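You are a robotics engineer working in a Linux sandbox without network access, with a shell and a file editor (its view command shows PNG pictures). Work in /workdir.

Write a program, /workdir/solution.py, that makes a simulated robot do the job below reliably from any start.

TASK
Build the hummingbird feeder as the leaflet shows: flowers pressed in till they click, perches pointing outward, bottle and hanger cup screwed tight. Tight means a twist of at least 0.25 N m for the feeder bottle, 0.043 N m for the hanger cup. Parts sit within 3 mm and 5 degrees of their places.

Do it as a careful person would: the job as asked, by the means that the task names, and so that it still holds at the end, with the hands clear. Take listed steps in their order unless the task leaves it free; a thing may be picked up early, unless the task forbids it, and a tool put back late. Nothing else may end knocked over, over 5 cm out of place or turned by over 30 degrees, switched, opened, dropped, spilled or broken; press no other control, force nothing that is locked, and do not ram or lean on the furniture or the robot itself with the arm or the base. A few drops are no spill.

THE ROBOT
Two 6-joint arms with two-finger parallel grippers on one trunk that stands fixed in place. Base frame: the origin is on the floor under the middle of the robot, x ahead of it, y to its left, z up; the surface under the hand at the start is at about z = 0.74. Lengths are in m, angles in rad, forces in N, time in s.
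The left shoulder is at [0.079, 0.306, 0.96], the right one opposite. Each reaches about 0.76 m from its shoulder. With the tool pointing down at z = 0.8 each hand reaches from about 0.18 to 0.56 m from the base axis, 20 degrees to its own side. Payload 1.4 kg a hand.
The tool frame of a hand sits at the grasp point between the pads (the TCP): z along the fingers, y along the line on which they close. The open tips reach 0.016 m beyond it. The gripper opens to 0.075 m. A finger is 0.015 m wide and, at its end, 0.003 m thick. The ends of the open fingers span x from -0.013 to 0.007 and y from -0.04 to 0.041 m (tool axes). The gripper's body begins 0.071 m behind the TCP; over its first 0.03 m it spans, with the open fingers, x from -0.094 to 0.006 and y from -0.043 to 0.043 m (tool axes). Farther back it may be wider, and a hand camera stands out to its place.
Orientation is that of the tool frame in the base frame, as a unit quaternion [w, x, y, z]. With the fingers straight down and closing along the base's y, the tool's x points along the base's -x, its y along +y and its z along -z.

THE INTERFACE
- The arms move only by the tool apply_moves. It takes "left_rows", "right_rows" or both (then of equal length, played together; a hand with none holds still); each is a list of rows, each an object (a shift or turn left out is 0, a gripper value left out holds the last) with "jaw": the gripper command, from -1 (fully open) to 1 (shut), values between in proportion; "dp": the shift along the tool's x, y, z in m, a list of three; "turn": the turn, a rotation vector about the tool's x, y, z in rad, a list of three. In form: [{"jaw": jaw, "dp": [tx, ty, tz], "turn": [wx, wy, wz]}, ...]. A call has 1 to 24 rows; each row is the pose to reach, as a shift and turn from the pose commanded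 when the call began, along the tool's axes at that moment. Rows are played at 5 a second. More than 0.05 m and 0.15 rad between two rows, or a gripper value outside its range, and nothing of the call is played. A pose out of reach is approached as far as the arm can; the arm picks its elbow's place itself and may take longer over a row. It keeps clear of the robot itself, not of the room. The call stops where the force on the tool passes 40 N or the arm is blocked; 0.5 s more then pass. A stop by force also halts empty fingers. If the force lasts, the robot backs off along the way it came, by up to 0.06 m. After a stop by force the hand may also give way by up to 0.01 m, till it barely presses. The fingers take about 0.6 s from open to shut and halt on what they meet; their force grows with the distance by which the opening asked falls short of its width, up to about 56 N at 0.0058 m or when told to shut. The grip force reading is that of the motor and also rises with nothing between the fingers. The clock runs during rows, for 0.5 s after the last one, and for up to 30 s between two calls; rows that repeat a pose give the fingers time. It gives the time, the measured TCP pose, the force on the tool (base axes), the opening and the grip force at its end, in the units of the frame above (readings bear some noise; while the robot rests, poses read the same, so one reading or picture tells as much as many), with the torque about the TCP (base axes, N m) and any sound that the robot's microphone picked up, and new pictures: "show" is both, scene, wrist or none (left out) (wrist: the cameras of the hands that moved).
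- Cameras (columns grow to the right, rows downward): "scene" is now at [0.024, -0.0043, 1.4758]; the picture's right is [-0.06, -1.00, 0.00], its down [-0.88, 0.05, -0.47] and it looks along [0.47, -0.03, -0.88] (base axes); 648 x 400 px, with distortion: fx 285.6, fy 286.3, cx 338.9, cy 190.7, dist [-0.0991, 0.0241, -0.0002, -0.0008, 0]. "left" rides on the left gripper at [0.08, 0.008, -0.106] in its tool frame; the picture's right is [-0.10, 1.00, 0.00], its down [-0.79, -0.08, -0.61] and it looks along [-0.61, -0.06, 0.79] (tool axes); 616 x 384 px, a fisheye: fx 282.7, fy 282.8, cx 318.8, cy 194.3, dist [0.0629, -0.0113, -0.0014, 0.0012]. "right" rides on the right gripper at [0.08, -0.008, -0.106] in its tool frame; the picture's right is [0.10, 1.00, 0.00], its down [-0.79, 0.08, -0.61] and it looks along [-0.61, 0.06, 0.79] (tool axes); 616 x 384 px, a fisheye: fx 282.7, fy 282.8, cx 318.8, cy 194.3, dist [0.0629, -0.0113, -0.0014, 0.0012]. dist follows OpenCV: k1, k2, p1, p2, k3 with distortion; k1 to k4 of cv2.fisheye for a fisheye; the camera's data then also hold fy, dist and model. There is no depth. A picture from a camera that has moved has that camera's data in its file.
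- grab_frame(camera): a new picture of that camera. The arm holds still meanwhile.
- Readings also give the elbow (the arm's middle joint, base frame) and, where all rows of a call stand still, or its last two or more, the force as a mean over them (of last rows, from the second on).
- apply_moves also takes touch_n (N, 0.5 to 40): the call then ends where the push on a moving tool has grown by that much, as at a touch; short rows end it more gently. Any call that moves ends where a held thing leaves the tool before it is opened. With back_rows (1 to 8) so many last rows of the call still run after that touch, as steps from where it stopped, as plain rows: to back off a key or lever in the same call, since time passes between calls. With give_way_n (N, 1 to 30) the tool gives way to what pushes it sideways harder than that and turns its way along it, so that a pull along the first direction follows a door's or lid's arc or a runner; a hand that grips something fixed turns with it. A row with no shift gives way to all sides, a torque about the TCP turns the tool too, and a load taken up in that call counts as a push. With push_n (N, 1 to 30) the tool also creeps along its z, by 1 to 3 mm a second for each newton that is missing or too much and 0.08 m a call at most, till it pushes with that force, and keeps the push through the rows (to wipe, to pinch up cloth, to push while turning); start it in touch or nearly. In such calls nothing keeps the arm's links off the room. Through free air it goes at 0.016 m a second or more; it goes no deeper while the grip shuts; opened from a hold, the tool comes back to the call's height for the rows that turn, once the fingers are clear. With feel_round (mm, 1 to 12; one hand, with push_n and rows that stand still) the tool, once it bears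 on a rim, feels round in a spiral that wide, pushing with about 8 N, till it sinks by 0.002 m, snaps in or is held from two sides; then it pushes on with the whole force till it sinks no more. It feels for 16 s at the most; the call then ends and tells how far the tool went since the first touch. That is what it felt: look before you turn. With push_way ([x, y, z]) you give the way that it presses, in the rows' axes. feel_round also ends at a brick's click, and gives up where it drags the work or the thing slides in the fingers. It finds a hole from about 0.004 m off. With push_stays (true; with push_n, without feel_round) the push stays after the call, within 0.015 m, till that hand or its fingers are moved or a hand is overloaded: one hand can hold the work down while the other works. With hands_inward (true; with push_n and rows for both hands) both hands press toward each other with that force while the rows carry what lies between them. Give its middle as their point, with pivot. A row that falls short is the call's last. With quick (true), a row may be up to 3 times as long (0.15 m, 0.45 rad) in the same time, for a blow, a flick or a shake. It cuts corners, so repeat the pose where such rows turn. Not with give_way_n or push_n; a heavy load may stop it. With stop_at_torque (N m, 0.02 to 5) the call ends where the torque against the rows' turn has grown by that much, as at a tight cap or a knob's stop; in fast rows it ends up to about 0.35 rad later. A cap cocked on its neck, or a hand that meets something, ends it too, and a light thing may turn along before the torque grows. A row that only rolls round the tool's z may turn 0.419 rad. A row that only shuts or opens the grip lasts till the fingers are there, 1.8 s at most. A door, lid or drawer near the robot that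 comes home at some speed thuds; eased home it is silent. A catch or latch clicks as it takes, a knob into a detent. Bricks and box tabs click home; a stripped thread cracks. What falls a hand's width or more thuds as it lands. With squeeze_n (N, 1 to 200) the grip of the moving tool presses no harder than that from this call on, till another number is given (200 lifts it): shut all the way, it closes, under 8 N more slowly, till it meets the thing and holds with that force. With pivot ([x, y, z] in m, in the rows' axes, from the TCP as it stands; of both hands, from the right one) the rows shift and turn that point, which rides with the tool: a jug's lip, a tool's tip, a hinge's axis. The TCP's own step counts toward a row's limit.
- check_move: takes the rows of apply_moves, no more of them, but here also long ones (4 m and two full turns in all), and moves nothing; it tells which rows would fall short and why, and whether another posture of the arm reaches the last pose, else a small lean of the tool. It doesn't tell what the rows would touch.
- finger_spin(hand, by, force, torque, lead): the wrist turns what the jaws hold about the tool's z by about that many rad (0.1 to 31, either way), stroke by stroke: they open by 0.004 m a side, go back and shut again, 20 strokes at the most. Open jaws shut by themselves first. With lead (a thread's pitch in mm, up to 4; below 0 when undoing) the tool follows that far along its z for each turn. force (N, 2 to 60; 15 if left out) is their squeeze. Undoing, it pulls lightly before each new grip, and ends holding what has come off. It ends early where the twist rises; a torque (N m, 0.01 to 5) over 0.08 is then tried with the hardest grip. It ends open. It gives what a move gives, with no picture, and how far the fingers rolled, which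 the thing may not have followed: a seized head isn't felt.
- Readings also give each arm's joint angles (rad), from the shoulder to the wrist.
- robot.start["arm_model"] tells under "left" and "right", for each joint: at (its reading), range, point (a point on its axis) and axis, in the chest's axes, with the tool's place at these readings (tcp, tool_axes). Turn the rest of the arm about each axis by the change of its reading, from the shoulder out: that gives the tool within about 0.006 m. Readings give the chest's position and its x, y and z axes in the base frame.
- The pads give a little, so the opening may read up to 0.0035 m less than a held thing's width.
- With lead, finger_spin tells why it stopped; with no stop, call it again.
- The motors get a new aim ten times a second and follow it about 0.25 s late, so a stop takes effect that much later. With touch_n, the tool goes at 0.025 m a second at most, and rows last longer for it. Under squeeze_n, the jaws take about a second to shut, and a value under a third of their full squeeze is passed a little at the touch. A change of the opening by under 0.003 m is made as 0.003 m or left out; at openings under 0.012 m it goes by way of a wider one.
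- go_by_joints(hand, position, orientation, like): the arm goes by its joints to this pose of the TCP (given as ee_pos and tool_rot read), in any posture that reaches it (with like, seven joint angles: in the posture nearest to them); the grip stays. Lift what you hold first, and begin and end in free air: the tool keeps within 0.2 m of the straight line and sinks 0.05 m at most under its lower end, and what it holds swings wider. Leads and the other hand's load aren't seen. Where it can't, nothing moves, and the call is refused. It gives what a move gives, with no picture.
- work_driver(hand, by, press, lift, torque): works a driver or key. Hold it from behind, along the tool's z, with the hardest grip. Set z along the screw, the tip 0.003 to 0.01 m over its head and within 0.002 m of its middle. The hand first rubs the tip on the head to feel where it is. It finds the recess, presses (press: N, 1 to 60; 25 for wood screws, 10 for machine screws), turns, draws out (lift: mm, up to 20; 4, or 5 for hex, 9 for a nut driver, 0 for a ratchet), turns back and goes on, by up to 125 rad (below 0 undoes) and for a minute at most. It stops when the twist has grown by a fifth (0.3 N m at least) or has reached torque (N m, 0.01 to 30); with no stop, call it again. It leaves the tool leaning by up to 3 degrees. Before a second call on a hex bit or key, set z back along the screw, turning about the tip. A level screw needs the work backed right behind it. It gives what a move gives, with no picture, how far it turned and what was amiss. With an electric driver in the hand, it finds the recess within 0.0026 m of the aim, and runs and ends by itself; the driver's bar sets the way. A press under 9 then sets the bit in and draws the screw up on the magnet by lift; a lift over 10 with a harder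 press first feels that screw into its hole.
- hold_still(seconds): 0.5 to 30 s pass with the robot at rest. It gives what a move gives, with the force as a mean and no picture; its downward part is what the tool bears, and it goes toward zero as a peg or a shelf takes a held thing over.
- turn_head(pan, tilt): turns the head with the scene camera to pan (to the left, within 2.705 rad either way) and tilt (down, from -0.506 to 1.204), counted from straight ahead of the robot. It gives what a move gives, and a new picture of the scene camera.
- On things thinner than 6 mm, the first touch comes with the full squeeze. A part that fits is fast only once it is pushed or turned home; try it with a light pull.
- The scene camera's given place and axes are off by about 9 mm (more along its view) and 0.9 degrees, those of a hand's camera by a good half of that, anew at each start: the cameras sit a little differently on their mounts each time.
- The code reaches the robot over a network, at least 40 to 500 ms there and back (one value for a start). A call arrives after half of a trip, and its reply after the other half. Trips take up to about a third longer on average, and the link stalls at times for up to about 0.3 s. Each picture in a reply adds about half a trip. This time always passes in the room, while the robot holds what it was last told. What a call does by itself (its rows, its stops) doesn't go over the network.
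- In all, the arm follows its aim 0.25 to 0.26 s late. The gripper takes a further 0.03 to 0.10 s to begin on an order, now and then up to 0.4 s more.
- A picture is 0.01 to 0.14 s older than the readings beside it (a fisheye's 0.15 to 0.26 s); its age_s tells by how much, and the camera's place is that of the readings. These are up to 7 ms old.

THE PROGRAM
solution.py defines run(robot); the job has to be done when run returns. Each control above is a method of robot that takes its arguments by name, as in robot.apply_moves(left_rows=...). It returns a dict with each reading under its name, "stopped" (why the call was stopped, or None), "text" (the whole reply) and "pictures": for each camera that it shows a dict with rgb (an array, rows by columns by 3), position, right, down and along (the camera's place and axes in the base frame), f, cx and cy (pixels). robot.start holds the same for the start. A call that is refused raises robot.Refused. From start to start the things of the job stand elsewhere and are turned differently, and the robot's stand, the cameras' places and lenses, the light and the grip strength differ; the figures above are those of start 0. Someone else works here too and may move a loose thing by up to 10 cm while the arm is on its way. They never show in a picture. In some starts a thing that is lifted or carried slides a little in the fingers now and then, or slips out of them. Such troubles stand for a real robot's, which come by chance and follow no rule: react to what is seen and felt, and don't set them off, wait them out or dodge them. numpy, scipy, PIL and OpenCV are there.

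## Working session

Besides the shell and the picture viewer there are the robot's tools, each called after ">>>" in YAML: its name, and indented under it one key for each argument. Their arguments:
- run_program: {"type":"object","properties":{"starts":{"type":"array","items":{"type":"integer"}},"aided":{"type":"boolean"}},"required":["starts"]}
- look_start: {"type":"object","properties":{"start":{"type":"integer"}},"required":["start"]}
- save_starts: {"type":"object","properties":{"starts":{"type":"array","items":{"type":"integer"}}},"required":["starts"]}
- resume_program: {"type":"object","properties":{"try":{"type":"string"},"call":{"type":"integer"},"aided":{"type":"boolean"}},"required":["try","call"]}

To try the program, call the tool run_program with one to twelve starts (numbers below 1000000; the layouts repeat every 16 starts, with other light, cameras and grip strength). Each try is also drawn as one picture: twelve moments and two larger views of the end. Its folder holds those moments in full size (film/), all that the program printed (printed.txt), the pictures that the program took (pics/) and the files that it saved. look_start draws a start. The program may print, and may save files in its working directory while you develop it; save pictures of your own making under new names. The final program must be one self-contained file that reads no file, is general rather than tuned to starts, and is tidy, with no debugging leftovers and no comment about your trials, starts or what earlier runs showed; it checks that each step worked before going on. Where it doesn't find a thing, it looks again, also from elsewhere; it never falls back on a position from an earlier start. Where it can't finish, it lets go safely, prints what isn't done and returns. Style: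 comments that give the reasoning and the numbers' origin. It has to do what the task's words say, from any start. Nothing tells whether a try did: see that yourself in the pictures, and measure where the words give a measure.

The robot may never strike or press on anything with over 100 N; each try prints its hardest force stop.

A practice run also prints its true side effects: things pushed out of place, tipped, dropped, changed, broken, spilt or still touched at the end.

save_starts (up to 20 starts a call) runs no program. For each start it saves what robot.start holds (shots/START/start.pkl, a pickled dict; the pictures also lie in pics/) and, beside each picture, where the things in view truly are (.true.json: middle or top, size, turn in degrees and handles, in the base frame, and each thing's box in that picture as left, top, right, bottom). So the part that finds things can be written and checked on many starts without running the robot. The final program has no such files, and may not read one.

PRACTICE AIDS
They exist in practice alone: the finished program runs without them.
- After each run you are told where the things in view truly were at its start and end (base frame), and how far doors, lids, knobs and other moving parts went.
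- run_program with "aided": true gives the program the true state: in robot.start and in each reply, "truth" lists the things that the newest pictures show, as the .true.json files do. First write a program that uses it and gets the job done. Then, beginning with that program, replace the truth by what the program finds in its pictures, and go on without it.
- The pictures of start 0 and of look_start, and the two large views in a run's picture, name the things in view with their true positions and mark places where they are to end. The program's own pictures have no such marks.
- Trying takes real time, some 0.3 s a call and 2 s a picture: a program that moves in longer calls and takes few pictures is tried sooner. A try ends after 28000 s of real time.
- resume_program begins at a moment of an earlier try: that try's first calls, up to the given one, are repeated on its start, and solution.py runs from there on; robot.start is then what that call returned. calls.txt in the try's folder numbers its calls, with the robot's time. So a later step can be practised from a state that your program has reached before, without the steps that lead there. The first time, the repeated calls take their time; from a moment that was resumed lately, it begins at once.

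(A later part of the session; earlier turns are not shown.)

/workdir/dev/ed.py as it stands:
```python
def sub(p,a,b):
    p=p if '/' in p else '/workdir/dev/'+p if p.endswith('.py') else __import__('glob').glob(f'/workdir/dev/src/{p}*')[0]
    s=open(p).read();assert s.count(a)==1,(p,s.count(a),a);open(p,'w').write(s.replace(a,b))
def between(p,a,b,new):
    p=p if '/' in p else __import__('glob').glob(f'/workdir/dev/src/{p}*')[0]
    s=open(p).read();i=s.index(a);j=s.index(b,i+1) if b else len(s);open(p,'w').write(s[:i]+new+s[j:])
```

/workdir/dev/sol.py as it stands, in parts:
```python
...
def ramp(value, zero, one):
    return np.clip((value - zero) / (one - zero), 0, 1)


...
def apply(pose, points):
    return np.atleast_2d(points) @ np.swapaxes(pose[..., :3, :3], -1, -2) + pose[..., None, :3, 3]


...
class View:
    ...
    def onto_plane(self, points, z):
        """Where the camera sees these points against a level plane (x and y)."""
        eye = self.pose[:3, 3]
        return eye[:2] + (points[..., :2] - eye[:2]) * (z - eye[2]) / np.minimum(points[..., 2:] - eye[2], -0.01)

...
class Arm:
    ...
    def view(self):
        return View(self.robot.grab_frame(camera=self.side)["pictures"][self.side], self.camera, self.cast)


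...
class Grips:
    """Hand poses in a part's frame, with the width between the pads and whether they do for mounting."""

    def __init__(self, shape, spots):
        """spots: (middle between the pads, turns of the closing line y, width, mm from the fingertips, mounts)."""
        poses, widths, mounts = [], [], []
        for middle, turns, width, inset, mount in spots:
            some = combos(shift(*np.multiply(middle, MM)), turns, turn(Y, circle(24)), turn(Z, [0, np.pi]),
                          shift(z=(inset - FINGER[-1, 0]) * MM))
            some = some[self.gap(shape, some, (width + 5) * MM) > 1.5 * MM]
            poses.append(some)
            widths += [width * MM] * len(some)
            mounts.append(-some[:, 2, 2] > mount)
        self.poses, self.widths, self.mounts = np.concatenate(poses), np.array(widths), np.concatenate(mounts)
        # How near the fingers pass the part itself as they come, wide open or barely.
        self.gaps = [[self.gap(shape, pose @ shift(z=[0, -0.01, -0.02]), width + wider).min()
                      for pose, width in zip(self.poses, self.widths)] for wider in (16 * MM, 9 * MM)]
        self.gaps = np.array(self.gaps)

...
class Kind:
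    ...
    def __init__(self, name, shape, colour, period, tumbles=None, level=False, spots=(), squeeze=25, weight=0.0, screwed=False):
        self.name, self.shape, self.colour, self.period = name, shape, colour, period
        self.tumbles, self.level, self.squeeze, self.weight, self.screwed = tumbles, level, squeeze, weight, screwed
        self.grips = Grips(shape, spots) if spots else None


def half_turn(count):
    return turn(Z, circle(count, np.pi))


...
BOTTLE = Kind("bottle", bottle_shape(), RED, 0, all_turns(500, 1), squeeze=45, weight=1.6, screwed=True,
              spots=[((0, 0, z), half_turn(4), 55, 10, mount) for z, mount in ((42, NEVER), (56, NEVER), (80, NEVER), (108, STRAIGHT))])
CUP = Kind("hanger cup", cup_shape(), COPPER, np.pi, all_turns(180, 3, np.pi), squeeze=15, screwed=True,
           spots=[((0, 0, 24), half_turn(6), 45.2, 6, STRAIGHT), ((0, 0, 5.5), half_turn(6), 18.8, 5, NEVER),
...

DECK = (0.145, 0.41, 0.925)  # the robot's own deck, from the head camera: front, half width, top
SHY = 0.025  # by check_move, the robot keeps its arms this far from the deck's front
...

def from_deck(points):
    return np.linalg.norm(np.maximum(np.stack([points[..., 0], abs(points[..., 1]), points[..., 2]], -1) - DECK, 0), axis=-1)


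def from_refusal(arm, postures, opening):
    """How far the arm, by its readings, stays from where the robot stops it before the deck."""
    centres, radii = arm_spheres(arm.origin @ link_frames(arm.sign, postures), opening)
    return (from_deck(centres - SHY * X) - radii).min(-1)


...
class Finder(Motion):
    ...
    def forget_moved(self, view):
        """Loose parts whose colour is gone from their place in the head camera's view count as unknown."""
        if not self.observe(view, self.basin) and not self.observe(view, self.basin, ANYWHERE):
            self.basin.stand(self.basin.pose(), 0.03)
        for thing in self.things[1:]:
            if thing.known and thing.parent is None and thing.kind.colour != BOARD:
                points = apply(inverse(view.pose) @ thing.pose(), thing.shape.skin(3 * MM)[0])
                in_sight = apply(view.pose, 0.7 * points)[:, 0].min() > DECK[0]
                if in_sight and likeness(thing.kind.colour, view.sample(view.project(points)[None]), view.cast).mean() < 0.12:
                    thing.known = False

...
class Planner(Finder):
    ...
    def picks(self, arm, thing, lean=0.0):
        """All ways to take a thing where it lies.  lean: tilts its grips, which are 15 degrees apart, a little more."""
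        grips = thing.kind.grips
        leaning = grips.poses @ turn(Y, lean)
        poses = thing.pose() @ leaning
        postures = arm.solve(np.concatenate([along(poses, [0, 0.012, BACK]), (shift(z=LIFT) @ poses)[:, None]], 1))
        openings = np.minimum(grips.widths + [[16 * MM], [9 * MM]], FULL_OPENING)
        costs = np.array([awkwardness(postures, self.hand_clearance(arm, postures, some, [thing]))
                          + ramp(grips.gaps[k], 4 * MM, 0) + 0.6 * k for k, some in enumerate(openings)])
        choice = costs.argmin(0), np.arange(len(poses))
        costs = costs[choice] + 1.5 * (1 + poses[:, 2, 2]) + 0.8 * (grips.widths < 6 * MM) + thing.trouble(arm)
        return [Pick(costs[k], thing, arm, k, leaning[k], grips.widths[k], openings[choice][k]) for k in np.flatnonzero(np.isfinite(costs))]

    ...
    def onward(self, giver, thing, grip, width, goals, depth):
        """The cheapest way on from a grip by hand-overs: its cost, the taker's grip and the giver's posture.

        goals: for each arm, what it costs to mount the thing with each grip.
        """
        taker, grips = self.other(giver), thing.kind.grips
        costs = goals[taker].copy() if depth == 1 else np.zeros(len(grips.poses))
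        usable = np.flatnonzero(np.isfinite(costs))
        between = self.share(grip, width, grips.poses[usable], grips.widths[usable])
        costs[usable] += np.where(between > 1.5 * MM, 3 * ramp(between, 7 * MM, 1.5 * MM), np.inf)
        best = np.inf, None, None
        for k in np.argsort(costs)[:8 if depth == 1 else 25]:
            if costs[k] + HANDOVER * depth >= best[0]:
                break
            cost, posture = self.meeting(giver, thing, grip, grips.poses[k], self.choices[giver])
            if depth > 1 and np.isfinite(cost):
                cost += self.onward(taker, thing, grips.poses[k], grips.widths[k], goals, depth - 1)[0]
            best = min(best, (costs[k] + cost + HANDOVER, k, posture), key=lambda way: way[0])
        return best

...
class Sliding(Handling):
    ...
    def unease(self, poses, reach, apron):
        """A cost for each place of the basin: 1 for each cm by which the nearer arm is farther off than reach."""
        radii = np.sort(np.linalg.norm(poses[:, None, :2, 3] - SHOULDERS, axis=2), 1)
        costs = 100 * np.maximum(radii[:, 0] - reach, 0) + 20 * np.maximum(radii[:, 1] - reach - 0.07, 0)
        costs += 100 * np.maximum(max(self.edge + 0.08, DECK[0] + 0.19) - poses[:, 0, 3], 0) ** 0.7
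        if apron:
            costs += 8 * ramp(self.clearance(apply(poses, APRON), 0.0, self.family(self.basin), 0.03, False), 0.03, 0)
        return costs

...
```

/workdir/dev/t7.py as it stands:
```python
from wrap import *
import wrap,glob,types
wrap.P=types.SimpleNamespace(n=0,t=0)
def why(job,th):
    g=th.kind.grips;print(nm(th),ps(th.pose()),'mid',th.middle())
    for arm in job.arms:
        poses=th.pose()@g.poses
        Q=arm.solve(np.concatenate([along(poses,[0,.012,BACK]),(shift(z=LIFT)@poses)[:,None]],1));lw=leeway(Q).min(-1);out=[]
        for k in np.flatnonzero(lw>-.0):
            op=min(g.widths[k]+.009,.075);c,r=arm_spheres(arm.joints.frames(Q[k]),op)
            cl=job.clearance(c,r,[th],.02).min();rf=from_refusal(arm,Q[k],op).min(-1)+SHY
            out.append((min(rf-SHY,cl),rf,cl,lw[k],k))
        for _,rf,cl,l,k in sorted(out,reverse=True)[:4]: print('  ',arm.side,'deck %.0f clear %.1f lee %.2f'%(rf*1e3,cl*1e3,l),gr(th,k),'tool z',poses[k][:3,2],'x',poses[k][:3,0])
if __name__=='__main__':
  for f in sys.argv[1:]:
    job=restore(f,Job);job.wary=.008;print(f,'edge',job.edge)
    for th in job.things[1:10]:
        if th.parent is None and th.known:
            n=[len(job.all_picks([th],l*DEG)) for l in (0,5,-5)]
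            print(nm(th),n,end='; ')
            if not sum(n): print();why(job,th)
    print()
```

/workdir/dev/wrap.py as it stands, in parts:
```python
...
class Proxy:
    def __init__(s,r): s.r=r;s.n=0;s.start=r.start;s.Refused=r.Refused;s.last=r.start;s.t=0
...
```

```bash
cd /workdir/dev; python3 - <<'EOF'
from ed import *
between('70','DECK = (','ROOM =','''# The robot's own deck and the arms' feet on it, triangulated from the cameras: front, half width, bottom, top.
DECK, FEET = (0.159, 0.43, 0.795, 0.861), (0.13, 0.4, 0.86, 0.93)
SHY = 0.01  # by check_move, the robot keeps its arms about this far from them
''')
between('70','def from_deck(','def from_refusal','''def from_deck(points):
    x, y, z = np.moveaxis(points, -1, 0)
    return np.min([np.linalg.norm(np.maximum([x - front, abs(y) - half, np.maximum(bottom - z, z - top)], 0), axis=0)
                   for front, half, bottom, top in (DECK, FEET)], 0)


''')
sub('70','(from_deck(centres - SHY * X) - radii).min(-1)','(from_deck(centres) - radii).min(-1) - SHY')
sub('75','''                in_sight = apply(view.pose, 0.7 * points)[:, 0].min() > DECK[0]
''','''                in_sight = view.onto_plane(apply(view.pose, points), DECK[3])[:, 0].min() > DECK[0]
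''')
sub('87','DECK[0] + 0.19','DECK[0] + 0.175')
sub('55','''(80, NEVER), (108, STRAIGHT))])''','''(80, NEVER), (108, STRAIGHT))]
              + [((0, 0, 9), half_turn(12), 25.2, 6, NEVER)])''')
sub('55','''    def __init__(self, shape, spots):''','''    def __init__(self, shape, spots, weight):''')
sub('55','''        # How near the fingers pass''','''        # Thin spots make poor grips, and so do those far from the middle of a heavy part: it may swing round.
        levers = np.linalg.norm(self.poses[:, :3, 3] - shape.centre, axis=1)
        self.costs = 0.8 * (self.widths < 6 * MM) + 4 * ramp(weight * levers, 0.07, 0.09)
        # How near the fingers pass''')
sub('55','Grips(shape, spots) if','Grips(shape, spots, weight) if')
sub('80','+ 0.8 * (grips.widths < 6 * MM) + thing','+ grips.costs + thing')
sub('80','else np.zeros(len(grips.poses))','else grips.costs.copy()')
sub('t7.py',"from_refusal(arm,Q[k],op).min(-1)+SHY","from_refusal(arm,Q[k],op).min(-1)")
sub('t7.py',"min(rf-SHY,cl)","min(rf,cl)")
EOF
cd ../tmp/m; OMP_NUM_THREADS=1 python3 ../../dev/t7.py /workdir/runs/013_start8/ck/117.pkl 2>&1 | cut -c1-220
```

```text
/workdir/runs/013_start8/ck/117.pkl edge 0.19600000000000006
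cover [80, 85, 88]; bottle [0, 0, 0]; 
bottle (175.5 -250.5 31.5 | yaw -179.2 tilt 90.1) mid [ 0.178 -0.177  0.771]
   left deck -12 clear -2.6 lee 0.36 k523 w55 at [ -2.4    -2.4   111.394] z [ 0.5    0.5   -0.707] tool z [-0.546 -0.691 -0.475] x [-0.499  0.723 -0.478]
   left deck -12 clear -4.6 lee 0.44 k521 w55 at [ -2.939  -2.939 110.4  ] z [ 0.612  0.612 -0.5  ] tool z [-0.656 -0.48  -0.582] x [-0.341  0.877 -0.339]
   left deck -12 clear -7.7 lee 0.38 k366 w55 at [-2.4   -2.4   83.394] z [ 0.5    0.5   -0.707] tool z [-0.546 -0.691 -0.475] x [-0.499  0.723 -0.478]
   left deck -12 clear -8.1 lee 0.44 k364 w55 at [-2.939 -2.939 82.4  ] z [ 0.612  0.612 -0.5  ] tool z [-0.656 -0.48  -0.582] x [-0.341  0.877 -0.339]
   right deck -2 clear -0.9 lee 0.18 k686 w25 at [-4.25  -7.361  6.722] z [0.483 0.837 0.259] tool z [-0.849  0.286 -0.444] x [0.261 0.958 0.117]
   right deck -2 clear -2.5 lee 0.13 k687 w25 at [-4.4   -7.621  9.   ] z [0.5   0.866 0.   ] tool z [-0.888  0.028 -0.459] x [ 0.033  0.999 -0.002]
   right deck -4 clear -1.5 lee 0.39 k672 w25 at [-6.011 -6.011  6.722] z [0.683 0.683 0.259] tool z [-0.705  0.281 -0.651] x [0.223 0.96  0.172]
   right deck -4 clear -1.2 lee 0.34 k673 w25 at [-6.223 -6.223  9.   ] z [0.707 0.707 0.   ] tool z [-0.739  0.023 -0.673] x [ 0.033  0.999 -0.002]
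cup [2, 2, 2]; flower4 [1, 1, 0]; perch5 [8, 6, 7]; flower6 [40, 41, 42]; perch7 [14, 16, 16]; flower8 [19, 18, 17]; perch9 [11, 11, 14]; 
```

```bash
cd /workdir; wc -l dev/src/*.py; cat dev/wrap.py; cat dev/build.py; cat dev/lg.sh; ls runs | tail -8; free -m; nproc
```

```text
   119 dev/src/10_frames.py
   211 dev/src/20_shapes.py
   277 dev/src/30_vision.py
    70 dev/src/40_belief.py
   383 dev/src/50_arm.py
   113 dev/src/55_kinds.py
   212 dev/src/60_scene.py
   143 dev/src/70_motion.py
   149 dev/src/75_finder.py
   155 dev/src/80_plans.py
   200 dev/src/85_handling.py
    66 dev/src/87_sliding.py
    96 dev/src/88_screwing.py
   220 dev/src/90_job.py
  2414 total
"""dev wrapper: logging, overlays, checkpoints"""
import sys,os,time,pickle,traceback,importlib
sys.path.insert(0,'/workdir/dev')
import build, numpy as np, cv2
import sol
from sol import *
np.set_printoptions(precision=3,suppress=True,linewidth=200)
LOG=open('log.txt','a')
TIM=open('times.txt','a')
def log(*a): print(*a,file=LOG,flush=True)
class Proxy:
    def __init__(s,r): s.r=r;s.n=0;s.start=r.start;s.Refused=r.Refused;s.last=r.start;s.t=0
    def __getattr__(s,k):
        f=getattr(s.r,k)
        def g(**kw):
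            s.n+=1;t0=time.time();ts=s.t
            try: r=f(**kw)
            except s.r.Refused as e:
                log(f'[{s.n}] REFUSED',k,e);raise
            if 'time_s' in r: s.t=r['time_s'];s.last=r
            print(s.n,k,len(kw.get('left_rows',kw.get('right_rows',()))),'%.2f %.2f %.1f'%(s.t-ts,time.time()-t0,t0),'/'.join(reversed([fr.name for fr in traceback.extract_stack() if fr.filename.endswith('sol.py')])),file=TIM,flush=True)
            extra=[l for l in r.get('text','').split('\n') if l and not l.startswith(('time_s','left_','right_','stops so far','chest','head pan','left joints','right joints'))]
            if k!='grab_frame' and not (k=='check_move' and 'short' not in r['text']) and (extra or r.get('stopped')): log(f'[{s.n}] {k}:',' | '.join(extra)[:400])
            return r
        return g
P=None;JOB=None
def overlay(view,bodies_own,others,z=None,size=330):
    U=[view.project(view.outline(sh,p,others+bodies_own)[0]) for sh,p in bodies_own]
    U=np.vstack(U)
    if len(U)<3: U=np.array([[0,0],[600,380.]])
    c=(U.min(0)+U.max(0))/2;h=max(np.ptp(U,axis=0).max()/2+14,25);z=size/2/h
    M=np.array([[z,0,size/2-z*c[0]],[0,z,size/2-z*c[1]]])
    im=cv2.warpAffine(np.clip(view.image*1.25,0,255).astype(np.uint8)[:,:,::-1],M,(size,size),flags=cv2.INTER_CUBIC)
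    for p in (U@M[:,:2].T+M[:,2]).round().astype(int): cv2.circle(im,tuple(p.tolist()),0,(255,255,0),2 if z>2.5 else 1)
    return im
def save(name,im,text=''):
    os.makedirs('ov',exist_ok=True);cv2.putText(im,f'{name} {text}',(3,12),0,.42,(255,255,255),1);cv2.imwrite(f'ov/{name}.jpg',im)
def nm(t): return t.kind.name.split()[-1 if t.kind is CUP else 0]+(str(JOB.things.index(t)) if t.kind in(FLOWER,PERCH) else 'B' if t.kind.colour==BOARD else '')
def ps(M): return '(%.1f %.1f %.1f | yaw %.1f tilt %.1f)'%(*(M[:3,3]*1e3-[0,0,740]),np.degrees(np.arctan2(M[1,0],M[0,0])),np.degrees(np.arccos(np.clip(M[2,2],-1,1))))
def tw(t): return '[%.1f %.1f %.1f mm %.1f %.1f %.1f deg]'%(*(t[:3]*1e3),*np.degrees(t[3:]))
FITS=[]
_fi=Fit.__init__
def fi(s,*a): _fi(s,*a);FITS.append(s)
Fit.__init__=fi
def cam(view): return 'S' if view.camera is JOB.head else 'L' if view.camera is JOB.left.camera else 'R'
_ob=Scene.observe
def ob(s,view,thing,reach=0.13):
    FITS.clear();before=inverse(view.camera.pose())@thing.pose();v0=thing.value;t=time.time()
    ok=_ob(s,view,thing,reach)
    after=inverse(view.camera.pose())@thing.pose();d=to_twist(inverse(before)@after)
    sup=' '.join('%.2f'%f.support for f in FITS)
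    log(f'[{P.n}] obs {cam(view)} {nm(thing)} {"ok" if ok else "NO"} sup {sup} n {FITS[0].count[1]:.0f} rel {tw(d)} own {np.linalg.norm(v0[:3,3]-thing.value[:3,3])*1e3:.1f} {time.time()-t:.1f}s')
    if reach or not ok:
        fam=s.family(thing);save(f'{P.n:04d}{cam(view)}_{nm(thing)}',overlay(view,[(m.shape,m.pose()) for m in fam],s.bodies(fam)),('ok ' if ok else 'NO ')+'%.2f'%max(f.support for f in FITS))
    return ok
Scene.observe=ob
_sf=Scene.see_fingers
def sf(s,arm,view):
    FITS.clear();b=arm.camera.value;ok=_sf(s,arm,view)
    log(f'[{P.n}] fingers {cam(view)} sup {max(f.support for f in FITS):.2f} cam {tw(to_twist(inverse(b)@arm.camera.value))}')
    save(f'{P.n:04d}{cam(view)}_fingers',overlay(view,[(fingers_shape(arm.width),arm.pose())],[]));return ok
Scene.see_fingers=sf
J=[]
_ju=Scene.judge
def ju(s,*a):
    r=_ju(s,*a);J.append(r[0]);return r
Scene.judge=ju
_id=Scene.identify
def idn(s,views,place,things):
    J.clear();t=time.time();th=_id(s,views,place,things)
    log(f'[{P.n}] IDENT at {place[:2]} ->',nm(th)+ps(th.pose()) if th else None,np.round(sorted(J)[::-1][:6],2),f'{time.time()-t:.1f}s')
    for k,v in enumerate(views):
        if th: save(f'{P.n:04d}id{k}_{nm(th)}',overlay(v,[(th.shape,th.pose())],s.bodies([th])),'%.2f'%max(J))
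        else: save(f'{P.n:04d}id{k}_none',overlay(v,[(things[0].shape,shift(*place))],[]),'%.2f'%max(J))
    return th
Scene.identify=idn
REC=open('rec.pkl','ab')
_up=Scene.update
def up(s,view,nodes,fit):
    if view.camera is not s.head:
        arm=s.left if view.camera is s.left.camera else s.right;own=adjoint(fit.measured[0]);H=own.T@fit.terms[0][0]@own
        pickle.dump(dict(n=P.n,side=arm.side,q=arm.q,aim=arm.aim,play=arm.joints.play,width=arm.width,thing=nm(nodes[0]) if isinstance(nodes[0],Thing) else 'fingers',
            rel=inverse(view.pose)@fit.pose,H=H,sup=fit.support,world=fit.pose,mount=arm.camera.value,parent=nodes[0].parent is not None),REC);REC.flush()
    _up(s,view,nodes,fit)
Scene.update=up
_F=Failed.__init__
def finit(s,*a):
    _F(s,*a);log(f'[{P.n if P else 0}] FAILED',*a)
    if JOB is not None and isinstance(P,Proxy): os.makedirs('ck',exist_ok=True);dump()
def dump(): Pk(open(f'ck/{P.n}.pkl','wb')).dump({k:v for k,v in JOB.__dict__.items() if k not in('calibrate','choices')})
Failed.__init__=finit
class Pk(pickle.Pickler):
    def persistent_id(s,o):
        if isinstance(o,Proxy): return 'robot'
        return IDS.get(id(o))
class Un(pickle.Unpickler):
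    def persistent_load(s,k): return P if k=='robot' else OBJ[k]
OBJ={k:v for k,v in vars(sol).items() if isinstance(v,Kind) or k.startswith('SLACK')}
OBJ.update({f'B{i}':b for i,b in enumerate(BOARDS)});OBJ.update({k+'.shape':v.shape for k,v in list(OBJ.items()) if isinstance(v,Kind)})
IDS={id(v):k for k,v in OBJ.items()}
def checkpoint(tag):
    os.makedirs('ck',exist_ok=True);dump();log(f'[{P.n}] CHECKPOINT {tag} t={P.t:.0f} cpu={time.process_time():.0f}')
def restore(path,cls):
    global JOB
    JOB=cls.__new__(cls);JOB.__dict__.update(Un(open(path,'rb')).load())
    for t in JOB.things: t.failed=[f for f in getattr(t,'failed',[]) if isinstance(f,Pick)]
    for a in JOB.arms:
        if not hasattr(a,'lags'): a.lags=np.array([-FRICTION,FRICTION])
        if not hasattr(a,"force"): a.force=np.zeros(3);a.twist=0.
        if not hasattr(a,"grip"): a.grip=None
    if not hasattr(JOB,'doubted'): JOB.doubted=set()
    for t in JOB.things: t.turned=getattr(t,'turned',0.)
    return JOB
def begin(robot,cls,resume=None):
    global P,JOB
    P=Proxy(robot)
    if resume:
        P.n=int(os.path.basename(resume)[:-4]);return restore(resume,cls)
    JOB=cls(P);return JOB
def state():
    for t in JOB.things:
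        if t.known: log('  ',nm(t),ps(t.pose()),'mid',t.middle())
        else: log('  ',nm(t),'unknown')

_se=Arm.settle
def se(s,held,target,allowed,tries=5):
    n=P.n;m0=to_twist(inverse(s.pose()@held)@target);ok=_se(s,held,target,allowed,tries)
    log(f'[{P.n}] settle {s.side[0]} {"ok" if ok else "NO"} {P.n-n} {tw(m0)} -> {tw(to_twist(inverse(s.pose()@held)@target))}');return ok
Arm.settle=se
def traced(cls,name,before=None,after=None):
    f=getattr(cls,name)
    def g(s,*a,**k):
        if before: log(f'[{P.n}] >{name}',before(s,*a,**k))
        r=f(s,*a,**k)
        if after: log(f'[{P.n}] <{name}',after(s,r,*a,**k))
        return r
    setattr(cls,name,g)
def gr(t,k):
    g=t.kind.grips;return f'k{k} w{g.widths[k]*1e3:.0f} at {g.poses[k][:3,3]*1e3} z {g.poses[k][:3,2]}'
traced(Handling,'grasp',lambda s,p:f'{p.arm.side} {nm(p.thing)} {ps(p.thing.pose())} {gr(p.thing,p.index)} open {p.opening*1e3:.0f} tilt {np.degrees(np.arccos(-(p.thing.pose()@p.grip)[2,2])):.0f} c {p.cost:.1f}')
traced(Handling,'take',None,lambda s,r,p:(checkpoint('held0'),f'width {p.arm.width*1e3:.1f} grip off {tw(to_twist(p.thing.value@p.grip))}')[1])
traced(Handling,'hand_over',lambda s,a,k,p:f'{a.side} {gr(a.held,k)} at {ps(a.read_pose(p))}',lambda s,r,a,k,p:f'width {s.other(a).width*1e3:.1f} grip off {tw(to_twist(s.other(a).held.value@s.other(a).held.kind.grips.poses[k]))}')
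traced(Handling,'insert',lambda s,a,step,seat:f'{a.side} seat {seat[:3,3]*1e3} basin {ps(s.basin.pose())}')
traced(Handling,'watch',None,lambda s,r,arms,t:f'{r}/{len(arms)} in base {ps(shift(z=.74)@inverse(s.basin.pose())@t.pose())} sd {tw(np.sqrt(np.abs(np.diag(s.doubt(t,s.basin)))))} F {arms and arms[0].force[2]}')
traced(Arm,'press',None,lambda s,r,p,f:f'{f} z {s.pose()[2,3]*1e3-740:.1f} F {P.last[s.side+"_force"]} w {s.width*1e3:.1f}')
FR=open('fr.pkl','ab')
_pl=Arm.play
def pl(s,aims,**o):
    q0,a0=s.q,s.aim
    try: _pl(s,aims,**o)
    finally: pickle.dump(dict(n=P.n,side=s.side,q0=q0,a0=a0,aims=np.array(aims),q=s.q,held=s.held and s.held.kind.name,F=P.last[s.side+'_force'],M=P.last[s.side+'_moment']),FR);FR.flush()
Arm.play=pl
traced(Handling,'lay_down',lambda s,a:f'{a.side} {nm(a.held)}')
traced(Job,'mount',None,lambda s,r,st:checkpoint('mounted '+list(s.done)[-1]))
traced(Job,'fetch',None,lambda s,r,st:checkpoint('held '+nm(r.held)))
traced(Sliding,'plan_slide',None,lambda s,r,reach,ap:f'{ps(s.basin.pose())} unease {s.unease(s.basin.pose()[None],reach,ap)[0]:.1f} edge {s.edge:.3f} '+(f'-> {ps(r[1][-1])} {s.unease(r[1][-1:],reach,ap)[0]:.1f}' if r else 'none'))

traced(Arm,'take_aim',lambda s:f'{s.side} lag {((s.aim-s.q-s.lead(0))*1e3).round(0)} F {s.force}')
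traced(Arm,'load',None,lambda s,r:f'{r}')
traced(Screwing,'sweep',None,lambda s,r,a,h:f'{np.degrees(r)} at {h*1e3:.1f}')
traced(Screwing,'turn_down',None,lambda s,r,a,ang,push:f'{np.degrees(ang):.0f} -> {np.degrees(r):.1f} push {push:.0f} z {s.height_of(a)*1e3:.1f} F {a.force} Mz {a.twist} w {a.width*1e3:.1f}')
traced(Screwing,'screw',lambda s,a,t,st:(checkpoint('screw '+nm(t)),f'{a.side} basin {ps(s.basin.pose())}')[1],lambda s,r,a,t,st:f'{r} turned {np.degrees(t.turned):.0f}')
traced(Job,'work_through',lambda s,st,*a:(checkpoint('stage '+st[0].name),'')[1])
traced(Planner,'plan',None,lambda s,r,*a:'' if r else 'NONE')
_ip=Job.in_place
def ip(s,t,st):
    a,h,g=s.off_seat(t,st);log(f'[{P.n}] in_place {st.name} aside {a*1e3:.1f} height {h*1e3:.1f} angle {np.degrees(g):.1f}');return _ip(s,t,st)
Job.in_place=ip
def full(robot,ck=None,first=None):
    t0=time.time();job=begin(robot,Job,ck)
    try:
        try:
            if first: first(job)
            if ck: job.calibrate=lambda:None
            job.build()
        except Failed as m: print('Giving up',m)
        job.__dict__.pop('calibrate',None)
        job.stand_clear()
    except Exception:
        log(traceback.format_exc());print('EXC')
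    state();print('undone',[s.name for s in STEPS if s.name not in job.done],f'real {time.time()-t0:.0f} cpu {time.process_time():.0f}')
import glob,os
def source(): return ''.join(open(f).read() for f in sorted(glob.glob('/workdir/dev/src/*.py'))).rstrip()+'\n'
def build():
    s=source();p='/workdir/dev/sol.py'
    if not os.path.exists(p) or open(p).read()!=s: open(p,'w').write(s)
build()
#!/bin/bash
# lg.sh RUN [level]: brief log
f=$(ls -d /workdir/runs/$1* | head -1)/log.txt
if [ "$2" = v ]; then P="XXX"; elif [ "$2" = m ]; then P="settle . ok|obs . .* ok|<fetch|<mount|^   |<plan $|>work"
elif [ "$2" = s ]; then grep -E "FAILED|IDENT.*None|take_aim|NONE|<screw|in_place|REFUSED|apply_moves: [^h]|Error|CHECKPOINT mounted|plan_slide.*->|lay_down|<load" $f | cut -c1-${W:-150}; exit
else P="settle |obs . .* ok|<fetch|<mount|^   |<watch|<press|fingers [LR] sup|CHECKPOINT held|^  File|IDENT.*B\(|sup 0.00 n 0|<turn_down|<sweep|<plan $|>work"; fi
grep -v -E "$P" $f | cut -c1-${W:-175}
030_start11
031_start11
032_start11
033_start11
034_start11
035_start32
036_start33
036_start34
               total        used        free      shared  buff/cache   available
Mem:            3984         256        3784          13         135        3728
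Swap:              0           0           0
2
```

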